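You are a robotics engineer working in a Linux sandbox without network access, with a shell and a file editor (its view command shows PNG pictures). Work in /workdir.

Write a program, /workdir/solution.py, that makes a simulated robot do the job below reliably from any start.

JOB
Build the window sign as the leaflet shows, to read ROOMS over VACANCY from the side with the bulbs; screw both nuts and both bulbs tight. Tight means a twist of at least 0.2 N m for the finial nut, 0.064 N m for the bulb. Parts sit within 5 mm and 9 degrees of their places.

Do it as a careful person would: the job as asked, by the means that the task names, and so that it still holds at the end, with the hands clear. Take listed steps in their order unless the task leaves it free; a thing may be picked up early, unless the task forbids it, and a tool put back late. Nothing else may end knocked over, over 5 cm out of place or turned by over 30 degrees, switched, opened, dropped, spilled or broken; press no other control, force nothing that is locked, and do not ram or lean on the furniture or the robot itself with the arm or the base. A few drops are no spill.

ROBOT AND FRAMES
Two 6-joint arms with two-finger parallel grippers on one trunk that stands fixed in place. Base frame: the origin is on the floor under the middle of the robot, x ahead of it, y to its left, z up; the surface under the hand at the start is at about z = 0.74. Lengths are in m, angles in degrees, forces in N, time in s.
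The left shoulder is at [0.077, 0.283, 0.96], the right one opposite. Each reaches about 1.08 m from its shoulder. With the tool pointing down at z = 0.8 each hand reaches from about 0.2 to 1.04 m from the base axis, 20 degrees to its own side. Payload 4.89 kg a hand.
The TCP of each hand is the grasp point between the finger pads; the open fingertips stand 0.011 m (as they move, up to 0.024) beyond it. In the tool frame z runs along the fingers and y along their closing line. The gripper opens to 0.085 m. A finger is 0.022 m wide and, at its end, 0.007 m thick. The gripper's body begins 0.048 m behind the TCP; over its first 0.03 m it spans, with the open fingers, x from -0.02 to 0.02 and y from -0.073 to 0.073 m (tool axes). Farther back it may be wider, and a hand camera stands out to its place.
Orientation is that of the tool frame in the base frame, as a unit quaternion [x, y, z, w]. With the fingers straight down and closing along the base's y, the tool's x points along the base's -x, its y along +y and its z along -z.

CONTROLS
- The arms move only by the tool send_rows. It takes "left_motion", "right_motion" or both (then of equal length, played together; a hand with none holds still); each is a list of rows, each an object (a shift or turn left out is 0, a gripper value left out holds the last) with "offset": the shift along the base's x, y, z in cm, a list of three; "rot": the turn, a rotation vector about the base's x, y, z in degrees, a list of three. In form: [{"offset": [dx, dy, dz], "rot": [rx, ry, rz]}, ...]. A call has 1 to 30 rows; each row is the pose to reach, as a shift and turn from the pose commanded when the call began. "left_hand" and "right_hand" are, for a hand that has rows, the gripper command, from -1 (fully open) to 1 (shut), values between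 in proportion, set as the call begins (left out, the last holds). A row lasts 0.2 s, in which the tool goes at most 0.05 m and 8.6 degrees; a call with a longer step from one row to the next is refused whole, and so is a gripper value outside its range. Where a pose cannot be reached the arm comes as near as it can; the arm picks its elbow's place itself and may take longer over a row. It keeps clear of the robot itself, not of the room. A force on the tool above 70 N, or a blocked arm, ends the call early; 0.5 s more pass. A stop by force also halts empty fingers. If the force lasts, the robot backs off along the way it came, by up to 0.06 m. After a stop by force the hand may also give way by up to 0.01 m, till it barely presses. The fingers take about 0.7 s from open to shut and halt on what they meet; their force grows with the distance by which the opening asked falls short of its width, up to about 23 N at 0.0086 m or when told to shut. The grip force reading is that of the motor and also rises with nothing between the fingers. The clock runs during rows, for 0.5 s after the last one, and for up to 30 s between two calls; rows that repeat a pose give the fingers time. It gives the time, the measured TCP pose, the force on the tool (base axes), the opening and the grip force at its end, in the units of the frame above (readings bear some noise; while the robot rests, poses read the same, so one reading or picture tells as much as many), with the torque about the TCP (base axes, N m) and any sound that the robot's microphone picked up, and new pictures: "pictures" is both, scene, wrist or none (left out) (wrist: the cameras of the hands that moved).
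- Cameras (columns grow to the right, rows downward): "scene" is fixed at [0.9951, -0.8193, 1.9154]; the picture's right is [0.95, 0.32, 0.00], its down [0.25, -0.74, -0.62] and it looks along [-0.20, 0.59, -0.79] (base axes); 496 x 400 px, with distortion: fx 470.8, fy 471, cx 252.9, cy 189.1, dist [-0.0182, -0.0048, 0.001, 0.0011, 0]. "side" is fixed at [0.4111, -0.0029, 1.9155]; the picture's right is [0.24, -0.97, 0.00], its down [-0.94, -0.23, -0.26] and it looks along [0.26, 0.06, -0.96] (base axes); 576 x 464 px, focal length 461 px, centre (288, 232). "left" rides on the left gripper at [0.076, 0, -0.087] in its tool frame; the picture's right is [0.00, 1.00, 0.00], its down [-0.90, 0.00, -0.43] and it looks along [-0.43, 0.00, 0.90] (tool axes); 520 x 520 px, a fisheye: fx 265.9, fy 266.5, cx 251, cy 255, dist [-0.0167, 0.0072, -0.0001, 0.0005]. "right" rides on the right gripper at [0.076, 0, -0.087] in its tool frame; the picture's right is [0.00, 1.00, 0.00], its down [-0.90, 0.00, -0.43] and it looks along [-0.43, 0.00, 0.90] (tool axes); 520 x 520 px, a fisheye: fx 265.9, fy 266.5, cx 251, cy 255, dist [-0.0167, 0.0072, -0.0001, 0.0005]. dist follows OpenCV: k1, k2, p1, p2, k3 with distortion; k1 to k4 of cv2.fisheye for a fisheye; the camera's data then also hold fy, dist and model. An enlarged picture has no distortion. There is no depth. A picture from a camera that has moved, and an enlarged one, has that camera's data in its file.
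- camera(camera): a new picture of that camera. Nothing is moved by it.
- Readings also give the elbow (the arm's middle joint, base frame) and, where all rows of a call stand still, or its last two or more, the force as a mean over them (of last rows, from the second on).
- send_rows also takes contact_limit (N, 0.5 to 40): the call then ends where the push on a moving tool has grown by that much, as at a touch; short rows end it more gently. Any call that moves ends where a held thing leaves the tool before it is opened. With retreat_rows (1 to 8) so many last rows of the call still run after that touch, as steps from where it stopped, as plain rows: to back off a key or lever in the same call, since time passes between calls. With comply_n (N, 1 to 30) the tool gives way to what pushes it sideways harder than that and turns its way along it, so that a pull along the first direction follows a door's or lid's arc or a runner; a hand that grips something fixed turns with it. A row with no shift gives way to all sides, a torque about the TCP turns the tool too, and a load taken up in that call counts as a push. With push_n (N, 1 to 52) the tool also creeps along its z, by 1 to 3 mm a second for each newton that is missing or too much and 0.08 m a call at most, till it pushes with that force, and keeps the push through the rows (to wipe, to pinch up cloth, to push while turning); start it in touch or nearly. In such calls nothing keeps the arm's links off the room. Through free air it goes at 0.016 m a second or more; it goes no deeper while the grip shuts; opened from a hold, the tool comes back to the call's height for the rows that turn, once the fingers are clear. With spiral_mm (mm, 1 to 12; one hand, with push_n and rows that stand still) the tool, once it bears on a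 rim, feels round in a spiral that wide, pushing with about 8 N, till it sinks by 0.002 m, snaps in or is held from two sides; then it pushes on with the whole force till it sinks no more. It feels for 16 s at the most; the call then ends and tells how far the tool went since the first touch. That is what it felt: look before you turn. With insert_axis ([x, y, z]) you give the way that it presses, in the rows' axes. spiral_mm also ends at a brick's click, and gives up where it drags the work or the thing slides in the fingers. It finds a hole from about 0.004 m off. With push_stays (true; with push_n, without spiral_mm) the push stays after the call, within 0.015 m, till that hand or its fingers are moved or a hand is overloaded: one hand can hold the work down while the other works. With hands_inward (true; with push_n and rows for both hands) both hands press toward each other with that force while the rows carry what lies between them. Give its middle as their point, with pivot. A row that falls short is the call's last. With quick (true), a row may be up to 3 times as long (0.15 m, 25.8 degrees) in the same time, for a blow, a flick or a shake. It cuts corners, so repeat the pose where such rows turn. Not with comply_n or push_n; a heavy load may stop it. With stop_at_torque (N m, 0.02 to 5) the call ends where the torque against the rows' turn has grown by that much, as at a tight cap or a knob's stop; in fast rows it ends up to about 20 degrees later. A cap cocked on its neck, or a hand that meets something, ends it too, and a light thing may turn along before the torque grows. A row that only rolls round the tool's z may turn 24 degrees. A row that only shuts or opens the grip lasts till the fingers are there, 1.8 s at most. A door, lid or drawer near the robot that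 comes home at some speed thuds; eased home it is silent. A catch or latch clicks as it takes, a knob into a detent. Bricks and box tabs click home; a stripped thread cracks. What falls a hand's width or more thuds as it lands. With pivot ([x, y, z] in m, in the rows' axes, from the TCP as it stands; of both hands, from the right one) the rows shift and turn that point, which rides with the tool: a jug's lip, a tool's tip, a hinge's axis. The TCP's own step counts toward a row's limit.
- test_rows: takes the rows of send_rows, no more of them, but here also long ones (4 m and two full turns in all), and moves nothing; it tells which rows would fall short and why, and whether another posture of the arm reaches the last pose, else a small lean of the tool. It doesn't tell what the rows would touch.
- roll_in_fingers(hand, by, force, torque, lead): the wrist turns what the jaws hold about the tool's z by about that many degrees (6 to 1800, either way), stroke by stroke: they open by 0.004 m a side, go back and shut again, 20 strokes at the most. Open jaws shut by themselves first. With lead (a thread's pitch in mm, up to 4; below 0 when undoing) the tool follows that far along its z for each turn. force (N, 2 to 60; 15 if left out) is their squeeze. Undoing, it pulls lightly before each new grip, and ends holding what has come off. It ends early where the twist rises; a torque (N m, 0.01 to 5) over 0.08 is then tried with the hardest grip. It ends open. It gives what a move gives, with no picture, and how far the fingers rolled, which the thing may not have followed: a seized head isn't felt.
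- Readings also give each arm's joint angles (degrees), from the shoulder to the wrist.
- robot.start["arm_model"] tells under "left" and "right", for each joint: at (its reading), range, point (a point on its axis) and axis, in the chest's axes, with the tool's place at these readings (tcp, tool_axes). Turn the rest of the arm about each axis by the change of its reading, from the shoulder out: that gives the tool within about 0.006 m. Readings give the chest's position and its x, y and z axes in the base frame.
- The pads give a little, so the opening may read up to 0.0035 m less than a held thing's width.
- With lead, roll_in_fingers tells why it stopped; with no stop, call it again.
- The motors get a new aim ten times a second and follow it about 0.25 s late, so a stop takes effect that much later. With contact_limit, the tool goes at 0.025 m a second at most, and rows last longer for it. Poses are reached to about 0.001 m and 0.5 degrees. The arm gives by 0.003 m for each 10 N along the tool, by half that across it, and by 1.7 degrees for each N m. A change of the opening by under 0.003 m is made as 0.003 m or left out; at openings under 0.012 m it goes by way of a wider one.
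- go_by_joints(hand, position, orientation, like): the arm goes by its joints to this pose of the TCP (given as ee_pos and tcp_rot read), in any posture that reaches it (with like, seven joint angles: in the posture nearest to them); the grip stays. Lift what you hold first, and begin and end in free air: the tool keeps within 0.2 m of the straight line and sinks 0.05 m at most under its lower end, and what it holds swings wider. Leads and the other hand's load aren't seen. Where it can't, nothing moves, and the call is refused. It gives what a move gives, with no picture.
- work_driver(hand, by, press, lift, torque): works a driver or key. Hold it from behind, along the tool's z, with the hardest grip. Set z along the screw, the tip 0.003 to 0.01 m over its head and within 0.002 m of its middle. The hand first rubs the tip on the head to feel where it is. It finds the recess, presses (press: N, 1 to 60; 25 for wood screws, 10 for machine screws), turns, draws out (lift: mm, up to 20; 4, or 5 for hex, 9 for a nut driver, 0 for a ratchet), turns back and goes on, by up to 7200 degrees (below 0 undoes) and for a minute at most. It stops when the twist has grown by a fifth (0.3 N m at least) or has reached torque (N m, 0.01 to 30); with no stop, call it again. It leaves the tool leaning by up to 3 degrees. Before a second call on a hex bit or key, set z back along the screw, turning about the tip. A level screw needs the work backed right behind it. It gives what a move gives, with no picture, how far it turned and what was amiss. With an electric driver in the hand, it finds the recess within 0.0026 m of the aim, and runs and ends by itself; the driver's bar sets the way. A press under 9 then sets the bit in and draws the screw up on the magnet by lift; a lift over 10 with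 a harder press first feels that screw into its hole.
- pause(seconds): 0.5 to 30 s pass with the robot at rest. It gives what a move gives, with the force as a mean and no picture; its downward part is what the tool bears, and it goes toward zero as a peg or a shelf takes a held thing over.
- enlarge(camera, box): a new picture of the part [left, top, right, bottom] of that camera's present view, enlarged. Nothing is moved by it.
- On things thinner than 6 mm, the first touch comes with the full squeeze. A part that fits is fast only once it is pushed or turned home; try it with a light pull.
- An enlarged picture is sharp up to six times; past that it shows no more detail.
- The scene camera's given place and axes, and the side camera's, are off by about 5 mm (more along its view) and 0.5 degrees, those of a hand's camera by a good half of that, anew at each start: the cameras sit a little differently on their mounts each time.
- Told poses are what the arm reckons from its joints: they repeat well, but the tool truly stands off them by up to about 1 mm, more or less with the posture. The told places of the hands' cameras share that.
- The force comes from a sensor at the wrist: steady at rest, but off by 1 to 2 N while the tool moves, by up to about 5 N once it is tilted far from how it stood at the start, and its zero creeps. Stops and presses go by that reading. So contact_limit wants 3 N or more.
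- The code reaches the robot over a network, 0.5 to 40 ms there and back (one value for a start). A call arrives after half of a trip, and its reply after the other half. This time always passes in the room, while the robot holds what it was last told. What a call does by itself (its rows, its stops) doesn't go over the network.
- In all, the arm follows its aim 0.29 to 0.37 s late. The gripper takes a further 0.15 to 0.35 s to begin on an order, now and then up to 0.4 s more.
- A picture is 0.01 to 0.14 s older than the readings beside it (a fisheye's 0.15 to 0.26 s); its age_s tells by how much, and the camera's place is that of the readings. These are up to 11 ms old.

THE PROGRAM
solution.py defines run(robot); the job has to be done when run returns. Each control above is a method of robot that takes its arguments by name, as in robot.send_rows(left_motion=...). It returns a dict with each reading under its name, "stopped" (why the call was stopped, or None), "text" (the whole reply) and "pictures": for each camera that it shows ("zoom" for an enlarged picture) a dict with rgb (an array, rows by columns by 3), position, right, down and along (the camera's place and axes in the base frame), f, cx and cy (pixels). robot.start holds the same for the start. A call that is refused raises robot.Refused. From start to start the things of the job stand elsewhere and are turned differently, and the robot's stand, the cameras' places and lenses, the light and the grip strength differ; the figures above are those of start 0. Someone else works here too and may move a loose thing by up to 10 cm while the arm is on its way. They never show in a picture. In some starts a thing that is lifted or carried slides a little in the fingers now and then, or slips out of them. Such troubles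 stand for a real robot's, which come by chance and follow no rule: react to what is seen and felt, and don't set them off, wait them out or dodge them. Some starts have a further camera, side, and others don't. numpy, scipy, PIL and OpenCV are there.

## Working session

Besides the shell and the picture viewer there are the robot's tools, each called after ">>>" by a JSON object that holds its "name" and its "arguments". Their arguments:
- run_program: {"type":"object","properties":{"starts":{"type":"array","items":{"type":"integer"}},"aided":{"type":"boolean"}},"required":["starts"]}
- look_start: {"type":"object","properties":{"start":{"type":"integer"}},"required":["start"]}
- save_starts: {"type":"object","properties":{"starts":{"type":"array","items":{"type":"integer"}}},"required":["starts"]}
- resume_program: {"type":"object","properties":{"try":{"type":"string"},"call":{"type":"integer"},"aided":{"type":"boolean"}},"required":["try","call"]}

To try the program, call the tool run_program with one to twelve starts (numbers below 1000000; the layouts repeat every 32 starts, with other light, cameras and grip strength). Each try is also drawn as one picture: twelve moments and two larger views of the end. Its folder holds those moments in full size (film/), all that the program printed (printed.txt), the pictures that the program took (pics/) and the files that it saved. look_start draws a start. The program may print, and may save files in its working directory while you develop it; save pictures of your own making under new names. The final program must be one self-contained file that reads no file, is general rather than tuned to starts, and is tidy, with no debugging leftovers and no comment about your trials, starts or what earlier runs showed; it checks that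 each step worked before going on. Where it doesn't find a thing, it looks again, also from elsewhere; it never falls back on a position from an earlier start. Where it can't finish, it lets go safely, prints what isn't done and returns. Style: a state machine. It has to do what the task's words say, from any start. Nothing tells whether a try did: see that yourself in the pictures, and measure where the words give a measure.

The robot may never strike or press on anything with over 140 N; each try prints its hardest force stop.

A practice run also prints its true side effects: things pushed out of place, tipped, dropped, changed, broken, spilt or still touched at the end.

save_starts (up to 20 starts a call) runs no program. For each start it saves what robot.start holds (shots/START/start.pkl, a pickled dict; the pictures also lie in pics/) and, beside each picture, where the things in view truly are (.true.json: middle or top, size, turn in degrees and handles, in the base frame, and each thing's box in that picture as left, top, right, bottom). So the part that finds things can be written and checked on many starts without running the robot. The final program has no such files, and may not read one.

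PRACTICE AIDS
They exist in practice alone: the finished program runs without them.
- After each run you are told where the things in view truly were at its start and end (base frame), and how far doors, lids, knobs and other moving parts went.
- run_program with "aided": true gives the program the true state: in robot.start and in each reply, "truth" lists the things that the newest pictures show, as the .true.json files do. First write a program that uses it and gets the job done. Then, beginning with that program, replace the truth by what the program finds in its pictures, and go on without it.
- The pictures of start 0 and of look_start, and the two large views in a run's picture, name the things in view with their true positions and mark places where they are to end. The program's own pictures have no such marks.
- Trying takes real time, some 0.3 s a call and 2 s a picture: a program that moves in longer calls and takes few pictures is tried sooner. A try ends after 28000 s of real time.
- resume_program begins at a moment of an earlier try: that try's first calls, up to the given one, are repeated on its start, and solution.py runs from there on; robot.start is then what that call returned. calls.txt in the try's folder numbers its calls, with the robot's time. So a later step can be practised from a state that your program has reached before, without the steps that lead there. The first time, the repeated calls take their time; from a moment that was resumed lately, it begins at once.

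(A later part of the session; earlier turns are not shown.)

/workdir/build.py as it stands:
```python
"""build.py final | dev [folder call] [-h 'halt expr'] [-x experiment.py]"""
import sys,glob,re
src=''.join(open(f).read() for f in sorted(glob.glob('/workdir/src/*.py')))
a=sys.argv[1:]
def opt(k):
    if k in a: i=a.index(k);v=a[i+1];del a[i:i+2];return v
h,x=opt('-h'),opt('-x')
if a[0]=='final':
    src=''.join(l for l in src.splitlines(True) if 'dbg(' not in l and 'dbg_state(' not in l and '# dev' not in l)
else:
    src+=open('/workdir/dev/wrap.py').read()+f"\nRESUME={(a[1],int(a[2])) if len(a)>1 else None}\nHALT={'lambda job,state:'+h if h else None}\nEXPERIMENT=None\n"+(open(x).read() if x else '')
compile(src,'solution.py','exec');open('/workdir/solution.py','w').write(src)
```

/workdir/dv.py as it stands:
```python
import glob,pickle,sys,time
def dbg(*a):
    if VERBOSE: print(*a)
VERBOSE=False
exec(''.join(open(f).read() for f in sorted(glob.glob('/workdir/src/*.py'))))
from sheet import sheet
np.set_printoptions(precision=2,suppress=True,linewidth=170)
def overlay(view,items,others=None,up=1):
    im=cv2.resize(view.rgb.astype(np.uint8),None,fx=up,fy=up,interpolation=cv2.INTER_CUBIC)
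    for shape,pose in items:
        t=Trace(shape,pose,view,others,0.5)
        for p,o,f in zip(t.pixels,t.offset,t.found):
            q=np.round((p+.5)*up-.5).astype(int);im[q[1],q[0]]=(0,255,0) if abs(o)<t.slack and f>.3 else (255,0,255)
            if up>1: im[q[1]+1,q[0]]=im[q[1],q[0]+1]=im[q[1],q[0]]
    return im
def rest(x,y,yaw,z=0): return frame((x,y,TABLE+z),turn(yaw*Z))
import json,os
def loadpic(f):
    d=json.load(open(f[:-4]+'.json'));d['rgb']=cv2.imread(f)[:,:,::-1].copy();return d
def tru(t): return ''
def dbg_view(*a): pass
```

```bash
cd /workdir && sed -n 451,902p src/h_job.py
```

```text
        waiting = next(([seat for seat in step if not seat.done] for step in self.steps
                        if not all(seat.done for seat in step)), None)
        if not waiting:
            return self.check_sign
        if not self.within_reach(self.foot.pose, 16):
            return self.draw_foot
        self.seat = next((seat for seat in waiting if seat.part), None)
        if self.seat:
            return self.tighten
        parts = [part for part in self.all(waiting[0].kind) if not part.seat and (not part.letter or self.open_seats(part))]
        if not parts:
            return self.take_stock
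        self.part = min(parts, key=lambda part: (part.setbacks + 2.5 * self.is_racked(part),
                                                 part.hull[:, 2].min() < TABLE + 12, part.middle[0]))
        return self.examine

    def within_reach(self, foot, bend):
        """Whether an upright hand comes to every thread of a foot at this pose, with the elbow still so bent."""
        tools = [frame(self.station(seat, foot) + HOVER * Z, tool_rotation(0)) for seat in self.seats if seat.kind in THREADS]
        return all(any((arm.solve(tool) or [0])[0] > bend for arm in self.arms) for tool in tools)

    def draw_foot(self):
        """Slide the foot toward the robot by as little as brings its threads within reach."""
        foot, loose = self.foot, self.movable()
        riding = [thing for thing in self.things if thing.seat]
        fixed, others = Space(self.but(foot, *loose, *riding)), Space(self.but(foot, *riding))
        options = []
        for shift in grid(np.arange(-120, 1, 5), np.arange(-90, 91, 10), [0]):
            if self.within_reach(shifted(foot.pose, shift), 22):
                path = Solids.join([Solids(foot.solids.rows[:1]).moved(frame(share * shift)) for share in (0.3, 0.65, 1)])
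                if path.distance(fixed.points).min() > 8:
                    blockers = sum(path.distance(part.hull).min() < HAND_ROOM + 6 for part in loose)
                    options.append((length(shift) + 40 * blockers, shift, path))
        for _, shift, path in sorted(options, key=lambda option: option[0]):
            move = cheapest(best_move(*(Holds(arm, 'foot', pose, grips('foot'), others)
                                        for pose in (foot.pose, shifted(foot.pose, shift)))) for arm in self.arms)
            if move:
                dbg('  shift', shift, move.arm.name)
                self.part, self.seat, self.move = foot, None, move
                self.sightings = self.review(foot.middle)
                return self.clear_away([path]) or self.pick
        raise GiveUp('the foot cannot be brought within reach')

    def examine(self):
        """Look at the chosen part and its neighbours."""
        views = self.review(self.part.middle)
        if self.part not in self.things:
            return self.choose
        self.sightings = self.close_look(self.part, views)
        return self.plan

    def plan(self):
        """Find a way into a seat: straight, by way of a clear spot, or after putting right what hinders both."""
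        part = self.part
        seats, rests = self.open_seats(part), rests_of(part.kind)
        if part.letter and not seats:
            return self.choose
        if not seats and self.is_racked(part):
            raise Setback('the tile in the rack cannot be read')
        self.move, self.seat = self.ways(part.kind, part.pose, seats, self.but(part))
        self.move = self.move or self.way_aside(part, rests[:1], seats)
        if self.move:
            dbg('  plan', self.move.arm.name, str(self.seat), self.move.cost, 'pick', yaw_and_lean(self.move.start @ self.move.grip.tool), 'place', self.move.goal[:3, 3], yaw_and_lean(self.move.goal @ self.move.grip.tool), carry(self.move.grip.tool, tip_reach(self.move.grip.width) * Z))
            return self.pick
        move, _ = self.ways(part.kind, part.pose, seats, self.but(part, *self.movable()))
        state = move and self.clear_away([open_hand(move.grip.width).moved(pose @ move.grip.tool)
                                          for pose in (move.start, move.goal)], [part])
        if state:
            return state
        if part.kind in LONG and tilt_of(part.pose) > 40:
            self.move, self.seat = self.way_across(part), seats[0]
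        if not self.move:
            self.move, self.seat = self.way_aside(part, rests), None
        dbg('  note plan B', self.move and (self.move.arm.name, self.move.grip.width, self.move.goal is not None and tilt_of(self.move.goal)), tilt_of(part.pose))
        return self.pick if self.move else self.draw_out

    def draw_out(self):
        """Draw a part that the fingers cannot get round into the open, with their tips on its top."""
        part, space = self.part, Space(self.but(self.part))
        hull = part.hull
        top = hull[np.argmax(hull[:, 2] - 0.7 * length((hull - part.middle)[:, :2]))]
        ways = [turn(bearing * Z) @ (45, 0, 0) for bearing in range(0, 360, 15)]
        way = max(ways, key=lambda way: sum(space.gap(part.shape.solids, shifted(part.pose, share * way))
                                            for share in (0.15, 0.4, 0.7, 1)) - 0.1 * way @ unit(top - (650, 0, TABLE)))
        for lean, arm, yaw in itertools.product((0, 20, 40), self.arms[::1 if top[1] > 0 else -1], range(0, 360, 30)):
            rotation = tool_rotation(yaw, lean * unit(np.cross(top - arm.shoulder, Z)))
            tool = frame(top - tip_reach(0) * rotation[:, 2], rotation)
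            if all(space.room(arm, shifted(tool, by), hand_solids(0), TABLE - 15) > 2 for by in (0 * Z, way, HOVER * Z)):
                break
        else:
            raise Setback(f'the {part.kind} cannot be reached')
        self.use(arm)
        self.travel(arm, shifted(tool, HOVER * Z), 0)
        self.go(arm, shifted(tool, 14 * Z))
        arm.move(shifted(tool, -6 * Z), step=2, contact_limit=4)
        arm.move(shifted(arm.aim, -1.5 * Z), rest=1)
        dbg('  note drag', way, arm.name, lean, arm.pose[2, 3] - tool[2, 3], arm.reading('force'))
        arm.move(shifted(arm.aim, way), step=4, contact_limit=15)
        self.go(arm, shifted(arm.aim, HOVER * Z), step=10)
        self.things.remove(part)
        self.review(part.middle + way / 2, thorough=True)
        return self.choose

    def pick(self):
        """Look once more from just above the part, then close the fingers on it."""
        part, arm, grip = self.part, self.move.arm, self.move.grip
        part.pose = min(twins(part.kind, part.pose), key=lambda pose: length(turn_of(pose @ inverse(self.move.start))))
        self.use(arm)
        self.travel(arm, shifted(part.pose @ grip.tool, HOVER * Z), grip.width + FINGER_ROOM)
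        self.refit(part, self.sightings + [arm.look(part.hull)])
        tool = part.pose @ grip.tool
        self.go(arm, shifted(tool, 0.6 * HOVER * Z))
        self.go(arm, tool, rest=1, contact_limit=8)
        self.close_on(arm, grip)
        if part.kind == 'foot':
            return self.slide
        arm.take(part, grip.tool)
        self.attempts = 0
        if part.hull[:, 2].min() < TABLE + 10 and np.abs(part.pose[2, :3]).max() > 0.995:
            part.home = part.pose
        self.go(arm, shifted(tool, 20 * Z), step=7)
        self.go(arm, shifted(tool, HOVER * Z), rest=2)
        self.regard(arm)
        self.goal = self.move.goal
        return self.deliver

    def close_on(self, arm, grip):
        arm.grip(0)
        dbg('  shut', arm.width, arm.reading('force'), arm.reading('grasp_force'))
        if not grip.width - 4 < arm.width < grip.width + 2.5:
            arm.grip(grip.width + FINGER_ROOM)
            raise Setback(f'the fingers missed the {self.part.kind}')

    def slide(self):
        """Draw the foot over the table by the ridge of its pockets."""
        arm, foot = self.move.arm, self.foot
        before = arm.pose
        stopped = arm.move(shifted(arm.aim, (self.move.goal[:3, 3] - foot.pose[:3, 3]) * (1, 1, 0)), step=5, rest=2, contact_limit=30)
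        arm.grip(self.move.grip.width + FINGER_ROOM)
        self.shift_foot(shifted(foot.pose, (arm.pose[:3, 3] - before[:3, 3]) * (1, 1, 0)))
        self.go(arm, shifted(arm.aim, HOVER * Z))
        views = self.views(foot.hull, [(-0.4, 0.4, 1), (-0.4, -0.4, 1)], 430)
        moved, quality = confirm('foot', foot.pose, views, self.but(foot))
        dbg('  slid', moved.pose[:3, 3] - foot.pose[:3, 3], heading(moved.pose[:, 0]), quality, stopped)
        if stopped or quality < 0.35:
            raise Setback(stopped or 'the foot did not follow the hand')
        self.shift_foot(moved.pose)
        return self.choose

    def deliver(self):
        """Choose where the part goes as it now lies in the fingers: to its seat, the other hand or a clear spot."""
        arm = next(arm for arm in self.arms if arm.load)
        self.use(arm)
        if arm.slid:
            self.glance(arm)
        part, space, held = arm.load, self.space(), [Grip(inverse(arm.grasp), arm.span, 0)]
        if self.seat:
            cost, goal = Holds(arm, part.kind, self.seat_pose(self.seat), held, space, ENTRY[part.kind] + 20).best(0)
            if cost < np.inf:
                self.goal = inverse(self.base(self.seat).pose) @ goal
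                return self.approach
            if part.kind in LONG and exchange(arm, held[0], part.kind, Space([])):
                return self.hand_over
            self.seat = self.goal = None
        spots = (pose for rest in rests_of(part.kind) for pose in free_poses(rest, part.kind, space, self.table, part.middle))
        for pose in itertools.chain([pose for pose in (self.goal, part.home) if pose is not None], spots):
            cost, goal = Holds(arm, part.kind, pose, held, space).best(0)
            if cost < np.inf and not overlaps(Thing(part.kind, pose), self.but()):
                self.goal = goal
                return self.set_down
        raise GiveUp(f'there is nowhere to put the {part.kind}')

    def hand_over(self):
        """Pass the part to the other hand, which takes it by a more upright grip."""
        giver, taker, part = self.arm, self.arm.other, self.arm.load
        pose, grip = exchange(giver, Grip(inverse(giver.grasp), giver.span, 0), part.kind, Space([]))
        self.travel(giver, pose @ inverse(giver.grasp))
        self.regard(giver)
        tool = part.pose @ grip.tool
        self.travel(taker, tool @ frame(-STAND_OFF * Z), grip.width + FINGER_ROOM)
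        try:
            self.go(taker, tool @ frame(-30 * Z))
            self.go(taker, tool, rest=1, contact_limit=6)
            self.close_on(taker, grip)
        except Setback:
            taker.move(tool @ frame(-STAND_OFF * Z), step=15)
            raise
        giver.load, self.arm = None, taker
        taker.take(part, grip.tool)
        giver.grip(giver.span + FINGER_ROOM)
        self.go(giver, giver.aim @ frame(-STAND_OFF * Z), step=15)
        self.regard(taker)
        self.doubt(taker)
        return self.deliver

    def release(self, arm):
        part = arm.load
        part.pose, arm.load = arm.pose @ arm.grasp, None
        arm.grip(arm.span + FINGER_ROOM - 2)
        self.go(arm, shifted(arm.aim, 20 * Z), step=10)
        self.go(arm, shifted(arm.aim, (HOVER - 20) * Z), rest=2)

    def set_down(self):
        arm, part = self.arm, self.part
        self.travel(arm, shifted(self.goal @ inverse(arm.grasp), HOVER * Z))
        self.regard(arm)
        if arm.slid:
            return self.deliver
        tool = self.goal @ inverse(arm.grasp)
        self.go(arm, shifted(tool, 12 * Z))
        arm.move(shifted(tool, -1 * Z), step=2, contact_limit=3)
        self.release(arm)
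        part.pose, part.setbacks = self.goal, part.setbacks - 0.5
        self.review(part.middle)
        return self.choose

    def over_seat(self, height):
        """The tool pose that holds the part so high over where it first meets its seat."""
        lift = height + ENTRY[self.seat.kind] - LOOSE.get(self.seat.kind, 0)
        return shifted(self.base(self.seat).pose @ self.goal @ inverse(self.arm.grasp), lift * Z)

    def approach(self):
        """Find the seat afresh with the hand turned as it will be there, and the part's place in the fingers."""
        arm, base = self.arm, self.base(self.seat)
        pose, end = self.vantage(arm, self.over_seat(0), base)
        dbg('  vantage', pose[:3, 3] - self.over_seat(0)[:3, 3])
        self.travel(arm, pose, within=np.inf)
        self.regard(arm)
        if arm.slid:
            return self.deliver
        self.sightings = [self.look(arm, end, 45)]
        self.sight(base, self.sightings)
        self.travel(arm, self.over_seat(20))
        return self.insert

    def insert(self):
        """Line the part up with its seat by sight, and lower it in gently."""
        arm, part, base = self.arm, self.part, self.base(self.seat)
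        self.regard(arm)
        self.square(arm, self.over_seat(8), np.degrees(0.65 / part.shape.radius))
        view = self.regard(arm, part.pose[:3, 3] + grid((-35, 35), (-35, 35), (-15,)))
        if arm.slid:
            return self.deliver
        self.sight(base, self.sightings + [view])
        along = unit(np.cross(arm.aim[:3, 1], Z))
        axes, entry = np.array([along, np.cross(Z, along)]), ENTRY[part.kind] - LOOSE.get(part.kind, 0)
        way = (base.pose @ self.goal)[:3, 3] - part.pose[:3, 3] + ATTEMPTS[self.attempts] @ axes
        way[:2] += INJECT if 'INJECT' in globals() else 0  # dev
        dbg('  peck', self.attempts, way, turn_of(part.pose @ inverse(base.pose @ self.goal)))
        self.lower(arm, shifted(arm.aim, way + 0.3 * Z), entry)
        self.regard(arm)
        underside = part.shape.hull[part.shape.hull[:, 2] < 2]
        height = (carry(part.pose, underside) - carry(base.pose @ self.goal, underside))[:, 2].max()
        dbg('  height', height)
        if height < np.clip(0.45 * entry, 2.6, 6):
            self.release(arm)
            return self.inspect
        self.go(arm, shifted(arm.aim, (entry + 20 - min(height, entry) / 2) * Z), step=5)
        self.attempts += 1
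        self.doubt(arm)
        if self.attempts == len(ATTEMPTS):
            self.seat = self.goal = None
            raise Setback(f'the {part.kind} does not go into its seat')
        return self.deliver

    def square(self, arm, tool, within):
        """Come to a pose, anew until the hand's yaw is within so much of it."""
        aim = tool
        for _ in range(7):
            self.go(arm, aim, rest=3)
            error = turn_of(arm.pose @ inverse(tool))[2]
            dbg('  square', error)
            if abs(error) < within:
                break
            aim = nudged(aim, np.r_[0, 0, 0, -0.4 * error * Z], aim[:3, 3])
            self.go(arm, nudged(aim, np.r_[4 * Z, 1.5 * Z], aim[:3, 3]))

    def lower(self, arm, bottom, entry):
        """Lower the load as far as it will go, feeling round for the way on wherever it catches."""
        self.go(arm, shifted(bottom, (entry + 2.5) * Z), rest=1)
        for _ in range(6):
            arm.move(shifted(arm.aim, (bottom - arm.aim)[2, 3] * Z), step=2 if entry < 40 else 4, rest=2, contact_limit=6)
            dbg('  lowered', arm.pose[2, 3] - bottom[2, 3], (arm.pose[:3, 3] - bottom[:3, 3])[:2], turn_of(arm.pose @ inverse(bottom)), arm.reading('force'), arm.reading('moment'))
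            if arm.pose[2, 3] < bottom[2, 3] + 1.5 or not arm.holds or not self.feel(arm):
                return

    @staticmethod
    def feel(arm):
        """Go round in small circles with a light push; tells whether the load sank."""
        start = arm.aim
        for radius, first in itertools.product((1.3, 2.3), (0, 180)):
            arm.follow([shifted(start, turn(bearing * Z) @ (radius, 0, -1.7)) for bearing in first + 45 * np.arange(5)])
            if arm.pose[2, 3] < start[2, 3] - 1.1:
                arm.move(shifted(arm.aim, (arm.pose - arm.aim)[:3, 3] * (1, 1, 0)))
                return True
        arm.move(start)
        return False

    def gauge(self, seat, part, views):
        """The part's pose from pictures of its seat, or None, and its height over its final place if it sits true."""
        shape, others = part.shape, self.cover(part)
        final = shifted(self.seat_pose(seat), -LOOSE.get(seat.kind, 0) * Z)
        guess = scan(shape, final, views, others, grid([0], [0], np.arange(-1, ENTRY[seat.kind] + 3, 0.7)), [0 * Z])
        pose, agreement = fit(shape, guess, views, others, (1, 1, 3, 3, 3, 1), (2.5, 1.5, 1, 0.7, 0.5))
        if agreement < 0.6:
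            pose, agreement = max((pose, agreement), tumble(shape, pose, views, others), key=lambda option: option[1])
        off = carry(inverse(final) @ pose, shape.hull) - shape.hull
        dbg('  gauge', str(seat), off.mean(0), turn_of(inverse(final) @ pose), agreement)
        dbg_view('gauge', views[-1], shape, pose, others)  # dev
        if agreement < 0.5:
            return None, np.inf
        true = length(off.mean(0)[:2]) < 4 and angle(pose[:3, 2], Z) < 6 and np.ptp(off[:, 2]) < 5
        return pose, off[:, 2].mean() if true else np.inf

    def examine_seat(self, seat, part):
        """Gauge a seat from where the hand is and from the front; in doubt, from further sides too."""
        hull, front = carry(self.seat_pose(seat), part.shape.hull), self.foot.pose[:3, 1]
        views = [self.look(self.arm, hull, 25)]
        for bearing in (20, -50, 80):
            toward = Z + 0.8 * turn(bearing * Z) @ front * np.sign(-front[0])
            views += self.views(hull, [toward], 230 + part.shape.radius, 30, [self.arm] if bearing == 20 else None)
            pose, height = self.gauge(seat, part, views)
            if height < np.inf and len(views) > 1:
                break
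        return pose, height

    def lose(self, part, pose):
        """Note that a part is not in its seat, but at a pose or, with None, nobody knows where."""
        if part.seat:
            part.seat.part, part.seat.done, part.seat = None, False, None
        if pose is None:
            self.things.remove(part)
        else:
            part.pose = pose

    def inspect(self):
        """See that the part that was let go sits in its seat."""
        part, seat = self.part, self.seat
        pose, height = self.examine_seat(seat, part)
        if height > LOOSE.get(seat.kind, 0) + seat.play:
            self.lose(part, pose)
            raise Setback(f'the {seat} does not sit')
        part.pose = shifted(self.seat_pose(seat), (height - LOOSE[seat.kind]) * Z if seat.kind in THREADS else 0)
        part.seat, seat.part, seat.done, self.surveys = seat, part, seat.kind not in THREADS, 0
        return self.choose

    def tighten(self):
        """Screw the part in the seat down until it is tight."""
        seat, part, thread = self.seat, self.seat.part, THREADS[self.seat.kind]
        self.part = part
        station = self.station(seat, self.foot.pose)
        for things in (self.but(part), self.but(part, *self.movable())):
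            yaws, arm = max(((turning_room(arm, station, thread.width, Space(things)), arm) for arm in self.arms),
                            key=lambda option: (len(option[0]), station[1] * option[1].side))
            if len(yaws) >= 8:
                break
        sweep = [open_hand(thread.width).moved(frame(station, tool_rotation(yaw))) for yaw in yaws]
        if len(yaws) < 6 or Space(self.but(part)).gap(Solids.join(sweep), frame()) < 3:
            state = self.clear_away(sweep)
            if not state:
                raise Setback(f'there is no room to turn the {seat}')
            return state
        self.use(arm)
        self.travel(arm, frame(station + HOVER * Z, tool_rotation(yaws[0])), thread.width + FINGER_ROOM)
        middle = part.middle
        self.refit(part, [arm.look(part.hull, 12)])
        part.pose, shift = shifted(part.pose, middle - part.middle), (part.middle - middle) * (1, 1, 0)
        self.shift_foot(shifted(self.foot.pose, shift))
        start = frame(self.station(seat, self.foot.pose), tool_rotation(yaws[0]))
        self.go(arm, start, rest=1, contact_limit=8)
        stroke, rolled, reply = yaws[0] - yaws[-1] - 30, 0.0, {'stopped': None}
        dbg('  screw', arm.name, yaws[0], yaws[-1])
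        while not reply['stopped'] and rolled < 360 * (LOOSE[seat.kind] / thread.pitch + 2.5):
            reply = arm.call('roll_in_fingers', hand=arm.name, by=stroke, force=15, torque=thread.torque, lead=thread.pitch)
            arm.aim, rolled = arm.pose, rolled + max(reply['fingers rolled'], 20)
            if reply['stopped']: dbg('  rolled', rolled, reply['fingers rolled'], reply['stopped'], arm.width, arm.pose[:3, 3] - start[:3, 3], yaw_and_lean(arm.pose))
            self.go(arm, start, width=thread.width + FINGER_ROOM)
        self.go(arm, shifted(start, HOVER * Z), step=15, rest=2)
        pose, height = self.examine_seat(seat, part)
        if height > seat.play or 'torque asked' not in (reply['stopped'] or ''):
            if height > LOOSE[seat.kind] - 1.5 and part.setbacks >= 1:
                self.lose(part, pose)
            raise Setback(f'the {seat} is not tight yet')
        part.pose, seat.done = self.foot.pose @ seat.pose, True
        return self.choose

    def recover(self):
        """Get the hand clear, and look afresh at the place where it went wrong."""
        arm, part, seat = self.arm.other if self.arm.other.load else self.arm, self.part, self.seat
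        arm.aim, place, dropped = arm.pose, arm.pose[:3, 3], arm.load and not arm.holds
        if part:
            part.setbacks += 1
        if dropped:
            arm.load = None
            self.things.remove(part)
        elif part and not arm.load:
            place = part.middle
        if not arm.load and arm.width < 20:
            arm.grip(30)
        if carry(arm.pose, arm.body.corners)[:, 2].min() < TABLE + POST_TOP + 20:
            arm.move(shifted(arm.aim, HOVER * Z), step=5, contact_limit=12)
        if not self.calibrated:
            return self.take_stock
        if dropped and seat and length((place - self.seat_pose(seat)[:3, 3])[:2]) < 40:
            self.things.append(part)
            return self.inspect
        self.review(place, thorough=True)
        if arm.load:
            return self.deliver
        return self.inspect if seat and seat.part is part is not None and not seat.done else self.choose

    def check_sign(self):
        """Look over the finished sign from both sides; only the board can still be put right."""
        front = self.foot.pose[:3, 1] * 0.7
        for end in (-1, 1):
            seats = [seat for seat in self.seats if (seat.pose[0, 3] > 0) == (end > 0)]
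            views = self.views(carry(self.foot.pose, (end * 100, 0, 80)), [Z - front, Z + front], 380, 125)
            for seat in seats:
                part = seat.part
                pose, height = self.gauge(seat, part, views)
                if height > seat.play:
                    pose, height = self.examine_seat(seat, part)
                if height > seat.play and seat.kind == 'board':
                    self.lose(part, pose)
                    raise Setback('the board does not sit')
                seat.done = height <= seat.play
        for arm in self.arms:
            self.park(arm)
        return None

    def stop(self):
        """Put down what is held, and take the hands away."""
        for arm in self.arms:
            try:
                if arm.load:
                    self.seat = self.goal = None
                    arm.slid, arm.likeness = False, 0.0
                    self.deliver()()
                self.park(arm)
            except (Setback, GiveUp) as trouble:
                print(f'The {arm.name} hand stays where it is: {trouble}')


def run(robot):
    job = Job(robot)
    try:
        job.run(job.take_stock)
    except (GiveUp, robot.Refused) as reason:
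        print(f'Stopping: {reason}')
        job.stop()
    undone = [str(seat) for seat in job.seats if not seat.done]
    print('Not done: ' + ', '.join(undone) if undone else 'The sign is built.')
```

```bash
cd /workdir && cat dev/wrap.py && cat dev/drop.py && cat sm.py && cat lg.py zp.py && python build.py final && wc -l solution.py
```

```text
# ---- dev wrapper
import pickle, time, traceback, os
np.set_printoptions(precision=2, suppress=True, linewidth=250)
_LOG=[];_T0=time.time()
def _fmt(a):
    if isinstance(a,(float,np.floating)): return f'{a:.2f}'
    if isinstance(a,(tuple,list)): return '('+','.join(_fmt(b) for b in a)+')'
    if isinstance(a,np.ndarray): return _fmt(a.item()) if a.ndim==0 else '['+' '.join(f'{b:.2f}'.rstrip('0').rstrip('.') for b in a.ravel())+']'
    return str(a)
def dbg(*a):
    with open('log.txt','a') as f: f.write(' '.join(_fmt(b) for b in a)+'\n')
_print=print
def print(*a):
    dbg('!!',*a);_print(f'[{_Count.n}]',*[str(b)[:150] for b in a])
class _Count:
    n=0;pics=0
    def __init__(s,robot): s.__dict__['r']=robot
    def __getattr__(s,k):
        v=getattr(s.r,k)
        if k in('start','Refused'): return v
        def f(**kw):
            _Count.n+=1
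            if k=='enlarge': _Count.pics+=1
            r=v(**kw)
            if 'sound' in r.get('text','') or 'thud' in r.get('text',''): dbg('  SOUND',[l for l in r['text'].split('\n') if 'sound' in l or 'thud' in l])
            if r.get('truth'):
                tr=r['truth'];_TRUTH[:]=tr['things'] if isinstance(tr,dict) else tr
                for t in _TRUTH:
                    c=1000*np.array(t['centre']);old=_SEEN.setdefault(t['name'],[])
                    if not any(length(c-o)<4 for o in old):
                        if _Count.n>60 and c[2]<790 and min(length(c-1000*np.array(_LAST.get(h+'_ee_pos',(0,0,0)))) for h in('left','right'))>75: dbg('  TRUE',_Count.n,t['name'],c,t['yaw'],t['tilt'])
                        old.append(c)
            _LAST.update({k:v for k,v in r.items() if k.endswith('ee_pos')})
            return r
        return f
_TRUTH=[];_SEEN={};_LAST={}
def dbg_view(tag,view,shape,pose,others):
    im=view.rgb.astype(np.uint8).copy();t=Trace(shape,pose,view,others,0.5)
    for p,o,f in zip(t.pixels,t.offset,t.found):
        q=np.round(p).astype(int);im[q[1]:q[1]+2,q[0]:q[0]+2]=(0,255,0) if abs(o)<t.slack and f>.3 else (255,0,255)
    cv2.imwrite(f'ov{_Count.pics:04d}{tag}.jpg',im[:,:,::-1],[1,80])
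_NAMES={'foot':'foot','tile':'tile','bulb':'bulb','nut':'nut','pillar':'pillar','rail':'rail','board':'board'}
def tru(thing):
    try:
        c=[t for t in _TRUTH if _NAMES.get(thing.kind,thing.kind) in t['name']]
        if not c: return ''
        t=min(c,key=lambda t:length(1000*np.array(t['centre'])-thing.middle))
        return 'T'+_fmt((thing.middle-1000*np.array(t['centre'])).round(1))+f" {t['yaw']:.0f}/{t['tilt']}"
    except Exception as e: return repr(e)
def _dump(job,state):
    ix=lambda t:job.things.index(t) if t in job.things else None
    sx=lambda s:job.seats.index(s) if s else None
    m=job.move
    return dict(state=state.__name__,pics=_Count.pics,things=[(t.kind,t.pose,t.letter,sx(t.seat),t.setbacks) for t in job.things],seats=[(ix(s.part),s.done) for s in job.seats],
      homes=[t.home for t in job.things],slid=[(a.slid,a.span,a.likeness) for a in job.arms],arms=[(a.lens.mount,a.lens.cast,a.aim,ix(a.load),a.grasp) for a in job.arms],arm=job.arms.index(job.arm),table=job.table,part=ix(job.part),seat=sx(job.seat),
      move=m and (m.cost,job.arms.index(m.arm),m.start,tuple(m.grip),m.goal),
      plain={k:v for k,v in job.__dict__.items() if k in('goal','surveys','attempts','setbacks','calibrated')},readings={k:v for k,v in job.arm.readings.items() if k not in('pictures',)})
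def _load(job,d):
    job.things=[]
    for k,p,l,s,n in d['things']:
        t=Thing(k,p);t.letter,t.seat,t.setbacks=l,None if s is None else job.seats[s],n;job.things.append(t)
    for t,h in zip(job.things,d.get('homes',[])): t.home=h
    for a,h in zip(job.arms,d.get('slid',[])): a.slid,a.span,a.likeness=h if isinstance(h,tuple) else (h,a.width,1.0)
    th=lambda i:None if i is None else job.things[i]
    for s,(p,dn) in zip(job.seats,d['seats']): s.part,s.done=th(p),dn
    for a,(m,c,aim,l,g) in zip(job.arms,d['arms']): a.lens.mount,a.lens.cast,a.aim,a.load,a.grasp=m,c,aim,th(l),g
    job.arm,job.table,job.part,job.seat=job.arms[d['arm']],d['table'],th(d['part']),None if d['seat'] is None else job.seats[d['seat']]
    m=d['move'];job.move=m and Move(m[0],job.arms[m[1]],m[2],Grip(*m[3]),m[4]);job.__dict__.update(d['plain'])
    return getattr(job,{'insert':'deliver','approach':'deliver','pick':'examine','plan':'examine','draw_out':'examine'}.get(d['state'],d['state']))
_STATES={}
class _Halt(Exception): pass
def dbg_state(job,state):
    dbg(f'@{_Count.n} p{_Count.pics} t{job.arm.readings["time_s"]:.0f} r{time.time()-_T0:.0f}',state.__name__,job.part.kind if job.part else '',job.part.letter or '' if job.part else '')
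    _STATES[_Count.n]=_dump(job,state);pickle.dump(_STATES,open('states.pkl','wb'))
    if HALT and HALT(job,state.__name__): raise _Halt
_run=run
def run(robot):
    robot=_Count(robot)
    try:
        if not RESUME:
            pickle.dump(robot.start,open('start.pkl','wb'));_run(robot)
        else:
            folder,call=RESUME;d=pickle.load(open(f'/workdir/runs/{folder}/states.pkl','rb'))[call];_Count.n=call;_Count.pics=d.get('pics',0);open('offset.txt','w').write(str(_Count.pics))
            st=pickle.load(open(f'/workdir/runs/{folder}/start.pkl','rb'));pickle.dump(st,open('start.pkl','wb'))
            robot.start.update({**st,**d['readings']})
            job=Job(robot);state=_load(job,d)
            (EXPERIMENT or Job.run)(job,state);print('done',[str(s) for s in job.seats if not s.done])
    except _Halt: print('halted')
    _print('real',round(time.time()-_T0),'calls',_Count.n,'pics',_Count.pics)
import random
_travel=Bench.travel;_rng=None;_todo=None
def travel(self,arm,goal,width=None,within=5.0):
    global _rng,_todo
    if _rng is None:
        _rng=random.Random(int(abs(self.arms[0].robot.start['left_ee_pos'][0])*1e4)+SEED);_todo={k:_rng.randrange(n) for k,n in KINDS.items()}
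    k=arm.load and arm.load.kind
    if k in _todo and _STATE[0]=='approach' and not _STATE[1]:
        _STATE[1]=True;_todo[k]-=1
        if _todo[k]<0:
            del _todo[k];way=self.space().route(arm,goal);n=_rng.randrange(1,len(way)+1);way+=[goal]*3
            arm.follow(way[:n]);arm.follow(way[n:n+2],arm.span+8);arm.grip(0);dbg('  note DROP',k,arm.load.letter,carry(arm.pose@arm.grasp,arm.load.shape.middle))
            raise Setback('dropped (injected)')
    _travel(self,arm,goal,width,within)
Bench.travel=travel
_STATE=[None,False];_ds=dbg_state
def dbg_state(job,state):
    _STATE[:]=state.__name__,False;_ds(job,state)
def tighten(self):
    self.seat.done=True;return self.choose
Job.tighten=tighten
def check_sign(self): return None
Job.check_sign=check_sign
SEED=0;KINDS={'tile':7,'bulb':2,'pillar':2,'nut':2,'rail':1,'board':1}
# sm.py RUN... : anomalies of a run's log
import sys,glob,re
def nums(s): return [float(x) for x in re.findall(r'-?\d+\.?\d*',s)]
for r in sys.argv[1:]:
  for run in sorted(glob.glob(f'/workdir/runs/{r}*')):
    try: L=open(run+'/log.txt').read().splitlines()
    except Exception: print(run,'no log');continue
    print('==',run.split('/')[-1],[l for l in L if l[0]=='@'][-1]);st='';shown=None;low=0
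    for l in L:
        if l[0]=='@': st=' '.join(w for w in l.split() if not re.match(r'[tr]\d',w));continue
        w=l.split();k=w[0];n=nums(l);bad=False
        if k=='TRUE' and n[3]>790: continue
        if k in('!!','SOUND','TRUE','short','shift','slid','note','glance'): bad='is built' not in l
        elif k=='gone': bad='gone ()' not in l
        elif k=='peck': bad=n[0]>0
        elif k=='lowered': bad=n[0]>1.5;l=' '.join(w[:2])
        elif k=='regard': bad=max(map(abs,n[:3]))>2.2 or max(map(abs,n[3:6]))>2 or n[7]<0.65
        elif k=='refit': bad=max(map(abs,n[3:6]))>3 or n[9]<0.6
        elif k=='sight': bad=max(map(abs,n[:3]))>3 or n[4]<0.5
        elif k=='gauge': bad=n[-1]<0.55
        elif k=='mount': bad=n[-1]<0.75
        elif k=='plan': bad=w[2]=='None'
        elif k=='rolled': bad=not(950<n[0]<1200 or 1900<n[0]<2350)
        if bad: print('  ',st if st!=shown else '     "','|',l.strip()[:130]);shown=st
# lg.py RUN a b [regex to drop] : log lines between calls
import sys,re,glob
run=glob.glob(f'/workdir/runs/{sys.argv[1]}*')[0];a,b=int(sys.argv[2]),int(sys.argv[3]);drop=sys.argv[4] if len(sys.argv)>4 else 'square|vantage';n=0
for l in open(run+'/log.txt'):
    if l[0]=='@':
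        n=int(l.split()[0][1:]);l=' '.join(w for w in l.split() if not re.match(r'[tr]\d',w))
    if a<=n<=b and not re.search(drop,l): print(l.rstrip()[:170])
# zp.py RUN cols scale p p a:b ... -> /tmp/a.png   (p = ordinal of the enlarged picture; overlay if saved)
import sys,glob,os
from sheet import *
run=glob.glob(f'/workdir/runs/{sys.argv[1]}*')[0];cols=int(sys.argv[2]);sc=float(sys.argv[3]);ims=[]
allf=sorted(glob.glob(f'{run}/pics/*zoom.png'),key=lambda f:int(os.path.basename(f).split('_')[0]))
off=int(open(f'{run}/offset.txt').read()) if os.path.exists(f'{run}/offset.txt') else 0
for a in sys.argv[4:]:
    raw=a.endswith('r');a=a.rstrip('r')
    lo,hi=(map(int,a.split(':')) if ':' in a else (int(a),int(a)))
    for n in range(lo,hi+1):
        for f in (not raw and sorted(glob.glob(f'{run}/ov{n:04d}*.jpg'))) or [allf[n-1-off]]:
            i=cv2.imread(f)[:,:,::-1].copy()
            if sc!=1:i=cv2.resize(i,None,fx=sc,fy=sc,interpolation=cv2.INTER_AREA)
            cv2.putText(i,os.path.basename(f)[2:-4] if 'ov' in os.path.basename(f) else str(n),(5,18),0,.55,(255,0,255),2);ims.append(i)
print(len(ims));sheet(ims,cols,'/tmp/a.png')
2162 solution.py
```

>>> {"name": "run_program", "arguments": {"starts": [46,47]}}

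```text
start 46: the program ran to its end; ended at 1784 s after 728 calls; force stops 0; side effects: none; picture: runs/026_start46/film.png
truly, at the start (base frame, m): sign foot middle [0.724, -0.039, 0.803], turned -91.0 degrees; letter v tile middle [0.829, -0.057, 0.772], turned -33.0 degrees; letter a tile middle [0.487, 0.198, 0.772], turned -143.0 degrees; letter c tile middle [0.5, 0.36, 0.772], turned -37.0 degrees; letter a tile middle [0.648, 0.289, 0.772], turned 134.0 degrees; letter n tile middle [0.841, 0.248, 0.772], turned 62.0 degrees; letter c tile middle [0.856, 0.156, 0.772], turned 25.0 degrees; letter y tile middle [0.624, 0.431, 0.772], turned -61.0 degrees; top rail middle [0.546, -0.061, 0.75], turned 81.0 degrees; rooms board middle [0.862, -0.34, 0.786], turned -113.0 degrees; pillar middle [0.535, -0.342, 0.773], turned 74.0 degrees; pillar middle [0.626, -0.113, 0.773], turned 163.0 degrees; finial nut middle [0.591, -0.355, 0.754], turned -109.0 degrees; bulb middle [0.578, -0.532, 0.752], turned 141.0 degrees; finial nut middle [0.748, -0.327, 0.754], turned -149.0 degrees; bulb middle [0.475, -0.424, 0.752], turned -46.0 degrees
truly, at the end (base frame, m): sign foot middle [0.724, -0.039, 0.803], turned -91.0 degrees; letter v tile middle [0.829, -0.057, 0.772], turned -33.0 degrees; letter a tile middle [0.745, 0.051, 0.8], turned -91.0 degrees; letter c tile middle [0.742, -0.129, 0.8], turned -91.0 degrees; letter a tile middle [0.648, 0.289, 0.772], turned 134.0 degrees; letter n tile middle [0.841, 0.248, 0.772], turned 62.0 degrees; letter c tile middle [0.856, 0.156, 0.772], turned 25.0 degrees; letter y tile middle [0.624, 0.432, 0.772], turned -61.0 degrees; top rail middle [0.546, -0.061, 0.75], turned 81.0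 degrees; rooms board middle [0.862, -0.34, 0.786], turned -113.0 degrees; pillar middle [0.535, -0.342, 0.773], turned 74.0 degrees; pillar middle [0.626, -0.113, 0.773], turned 163.0 degrees; finial nut middle [0.591, -0.355, 0.754], turned -109.0 degrees; bulb middle [0.696, 0.144, 0.794], turned 158.0 degrees; finial nut middle [0.748, -0.327, 0.754], turned -149.0 degrees; bulb middle [0.688, -0.22, 0.794], turned 157.0 degrees
approach: there is no free way for the hand
approach: there is no free way for the hand
approach: there is no free way for the hand
approach: there is no free way for the hand
approach: there is no free way for the hand
approach: there is no free way for the hand
approach: there is no free way for the hand
approach: there is no free way for the hand
approach: there is no free way for the hand
approach: there is no free way for the hand
approach: there is no free way for the hand
approach: there is no free way for the hand
approach: there is no free way for the hand
approach: there is no free way for the hand
approach: there is no free way for the hand
approach: there is no free way for the hand
approach: there is no free way for the hand
approach: there is no free way for the hand
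approach: there is no free way for the hand
approach: there is no free way for the hand
approach: there is no free way for the hand
approach: there is no free way for the hand
approach: there is no free way for the hand
approach: there is no free way for the hand
approach: there is no free way for the hand
approach: there is no free way for the hand
Stopping: too many attempts failed
Not done: tile V, tile C, tile A, tile N, tile Y, left pillar, right pillar, rail, left nut, right nut, board

start 47: the program ran to its end; ended at 1920 s after 754 calls; force stops 0; side effects: none; picture: runs/026_start47/film.png
truly, at the start (base frame, m): sign foot middle [0.854, -0.007, 0.803], turned -89.0 degrees; letter v tile middle [0.643, 0.343, 0.772], turned 129.0 degrees; letter a tile middle [0.796, 0.261, 0.772], turned -53.0 degrees; letter c tile middle [0.686, 0.507, 0.772], turned -159.0 degrees; letter a tile middle [0.949, 0.198, 0.772], turned -135.0 degrees; letter n tile middle [0.763, 0.492, 0.772], turned 18.0 degrees; letter c tile middle [0.791, 0.374, 0.772], turned 34.0 degrees; letter y tile middle [0.741, 0.097, 0.772], turned -66.0 degrees; top rail middle [0.667, -0.041, 0.75], turned -86.0 degrees; rooms board middle [0.982, -0.343, 0.786], turned -73.0 degrees; pillar middle [0.667, -0.338, 0.773], turned 122.0 degrees; pillar middle [0.733, -0.182, 0.773], turned 101.0 degrees; finial nut middle [0.832, -0.3, 0.754], turned -169.0 degrees; bulb middle [1.01, -0.203, 0.752], turned 78.0 degrees; finial nut middle [0.691, -0.46, 0.754], turned -14.0 degrees; bulb middle [0.837, -0.429, 0.752], turned -14.0 degrees
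truly, at the end (base frame, m): sign foot middle [0.854, -0.007, 0.803], turned -89.0 degrees; letter v tile middle [0.87, 0.129, 0.8], turned -89.0 degrees; letter a tile middle [0.871, 0.083, 0.8], turned -89.0 degrees; letter c tile middle [0.873, 0.039, 0.8], turned -89.0 degrees; letter a tile middle [0.874, -0.007, 0.8], turned -88.0 degrees; letter n tile middle [0.875, -0.052, 0.8], turned -89.0 degrees; letter c tile middle [0.875, -0.097, 0.8], turned -89.0 degrees; letter y tile middle [0.877, -0.141, 0.8], turned -89.0 degrees; top rail middle [0.875, -0.007, 0.844], turned 91.0 degrees; rooms board middle [0.875, -0.007, 0.883], turned -89.0 degrees; pillar middle [0.878, -0.188, 0.801], turned -168.0 degrees; pillar middle [0.87, 0.175, 0.801], turned -164.0 degrees; finial nut middle [0.87, 0.175, 0.868], turned 101.0 degrees; bulb middle [0.818, 0.174, 0.794], turned -68.0 degrees; finial nut middle [0.878, -0.189, 0.868], turned 20.0 degrees; bulb middle [0.826, -0.19, 0.794], turned 123.0 degrees
The sign is built.
```

```bash
cd /workdir && python build.py dev -h "job.setbacks>0" && echo ok
```

```text
ok
```

>>> {"name": "run_program", "arguments": {"starts": [46], "aided": true}}

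```text
start 46: the program ran to its end; ended at 703 s after 265 calls; force stops 0; side effects: sign tile is still touched; picture: runs/027_start46/film.png
truly, at the start (base frame, m): sign foot middle [0.724, -0.039, 0.803], turned -91.0 degrees; letter v tile middle [0.829, -0.057, 0.772], turned -33.0 degrees; letter a tile middle [0.487, 0.198, 0.772], turned -143.0 degrees; letter c tile middle [0.5, 0.36, 0.772], turned -37.0 degrees; letter a tile middle [0.648, 0.289, 0.772], turned 134.0 degrees; letter n tile middle [0.841, 0.248, 0.772], turned 62.0 degrees; letter c tile middle [0.856, 0.156, 0.772], turned 25.0 degrees; letter y tile middle [0.624, 0.431, 0.772], turned -61.0 degrees; top rail middle [0.546, -0.061, 0.75], turned 81.0 degrees; rooms board middle [0.862, -0.34, 0.786], turned -113.0 degrees; pillar middle [0.535, -0.342, 0.773], turned 74.0 degrees; pillar middle [0.626, -0.113, 0.773], turned 163.0 degrees; finial nut middle [0.591, -0.355, 0.754], turned -109.0 degrees; bulb middle [0.578, -0.532, 0.752], turned 141.0 degrees; finial nut middle [0.748, -0.327, 0.754], turned -149.0 degrees; bulb middle [0.475, -0.424, 0.752], turned -46.0 degrees
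truly, at the end (base frame, m): sign foot middle [0.724, -0.039, 0.803], turned -91.0 degrees; letter v tile middle [0.829, -0.057, 0.772], turned -33.0 degrees; letter a tile middle [0.745, 0.051, 0.8], turned -91.0 degrees; letter c tile middle [0.742, -0.13, 0.8], turned -91.0 degrees; letter a tile middle [0.648, 0.289, 0.772], turned 134.0 degrees; letter n tile middle [0.841, 0.248, 0.772], turned 62.0 degrees; letter c tile middle [0.856, 0.156, 0.772], turned 25.0 degrees; letter y tile middle [0.662, -0.174, 0.889], turned -91.0 degrees; top rail middle [0.546, -0.061, 0.75], turned 81.0 degrees; rooms board middle [0.862, -0.34, 0.786], turned -113.0 degrees; pillar middle [0.535, -0.342, 0.773], turned 74.0 degrees; pillar middle [0.626, -0.113, 0.773], turned 163.0 degrees; finial nut middle [0.591, -0.355, 0.754], turned -109.0 degrees; bulb middle [0.696, 0.144, 0.794], turned 162.0 degrees; finial nut middle [0.748, -0.327, 0.754], turned -149.0 degrees; bulb middle [0.688, -0.22, 0.794], turned -145.0 degrees
[265] approach: there is no free way for the hand
[265] halted
real 286 calls 265 pics 78
```

```bash
cd /workdir && python lg.py 027_start46 235 270 xxx; cat dev/p2.py
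```

```text
@237 p67 insert tile C
  regard [0.21 -0.02 -0.2] [0.05 -0.2 0.08] 0.96 0.96 13.70
  square 0.20
  regard [0.11 -0 -0.17] [-0.01 -0.07 0.06] 0.97 0.97 13.70
  sight foot [0.16 0.03 -0.09] -0.06 0.87
  peck 0 [-0.06 -0.39 -16.87] [-0.28 0.23 0.22]
  lowered 0.12 [0.45 0.19] [-0.16 0.27 0.2] [-0.1 -0.1 0.2] [0.01 0.01 -0.01]
  regard [0.07 0.02 -0.09] [-0.04 0.01 0.05] 0.95 0.95 13.70
  height 0.03
@246 p70 inspect tile C
  gauge tile C [0.37 0.6 -0.45] [-0.02 -0 -0.07] 0.96
@249 p72 choose tile C
@249 p72 examine tile
  refit tile [625.14 431.61 771.98] [-1.46 -0.51 -0.05] [-0 -0 -1.29] 0.92 T[-0.3 0.1 -0.1] -61/0
  read Y [0 0 0] 0.73 0.14
@253 p74 plan tile Y
  plan left tile Y 14.20 pick (-61.99,[-0 -0 0]) place [741.48 -174.66 767.32] (-91.28,[-0 -0.01 0]) [0 0 36]
@253 p74 pick tile Y
  refit tile [623.67 431.1 771.93] [0.7 0.66 -0.95] [-0 0 1.19] 0.99 T[0.4 0.8 -1] -61/0
  shut 13.70 [0 -0.3 0.1] 30.00
  regard [0.2 0.66 -1.19] [-0.24 -0.08 0.14] 0.96 0.96 13.70
@261 p76 deliver tile Y
@261 p76 approach tile Y
  vantage [-80 0 80]
  regard [0.24 0.02 -0.34] [-0.04 -0.1 0] 0.98 0.98 13.70
  sight foot [0.12 0.23 -0.06] -0.03 0.91
!! approach: there is no free way for the hand
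@265 p78 recover tile Y
!! halted
import sys;sys.path.insert(0,'/workdir')
from dv import *
import dv
src=open('/workdir/dev/wrap.py').read();exec(src[src.index('def _load'):src.index('_STATES={}')])
class R: pass
def load(run,call):
    r=R();run=glob.glob(f'/workdir/runs/{run}*')[0];r.start=pickle.load(open(run+'/start.pkl','rb'));S=pickle.load(open(run+'/states.pkl','rb'))
    if isinstance(call,str): call=next(k for k in sorted(S) if S[k]['part'] is not None and S[k]['things'][S[k]['part']][0]==call and S[k]['state'] in('pick','plan','examine'))
    d=S[call];r.start.update(d['readings']);job=Job(r);_load(job,d)
    job.close_look=lambda *a:[]
    return job
def show(job):
    t=time.time()
    try: st=job.plan().__name__
    except Setback as e: st=str(e)
    m=job.move
    s=f'{st} {time.time()-t:.0f}s '
    if st=='pick': s+=f'{job.part.kind} {m.arm.name[0]} w{m.grip.width:.0f} c{m.cost:.0f} seat={job.seat} lean {length(yaw_and_lean(m.start@m.grip.tool)[1]):.0f}'+(f'>{length(yaw_and_lean(m.goal@m.grip.tool)[1]):.0f} tilt>{tilt_of(m.goal):.0f}' if m.goal is not None else ' across')
    return st,s
if __name__=='__main__':
    for k in PINCHES: t=time.time();print(k,len(grips(k)),round(time.time()-t,1),end='; ')
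    print()
    job=load('024_start35',456);print(show(job)[1])
    rng=np.random.default_rng(int(sys.argv[2]))
    for kind in sys.argv[3:]:
        for rest in rests_of(kind)+([resting('tile',180*X)] if kind=='tile' else []):
            job=load(sys.argv[1],kind);part=job.part
            for _ in range(200):
                pose=frame((rng.uniform(520,950),rng.uniform(-450,450),0),turn(rng.uniform(0,360)*Z))@rest
                if Space(job.but(part)).gap(part.shape.solids,pose)>0.5: break
            part.pose=pose;print(kind,turn_of(rest).round(),part.middle.round(),'gap',round(Space(job.but(part)).gap(part.shape.solids,pose)))
            for step in range(4):
                job.part=part;st,s=show(job);print('    ',s)
                if st!='pick' or job.seat: break
                job.part.pose=job.move.goal
```

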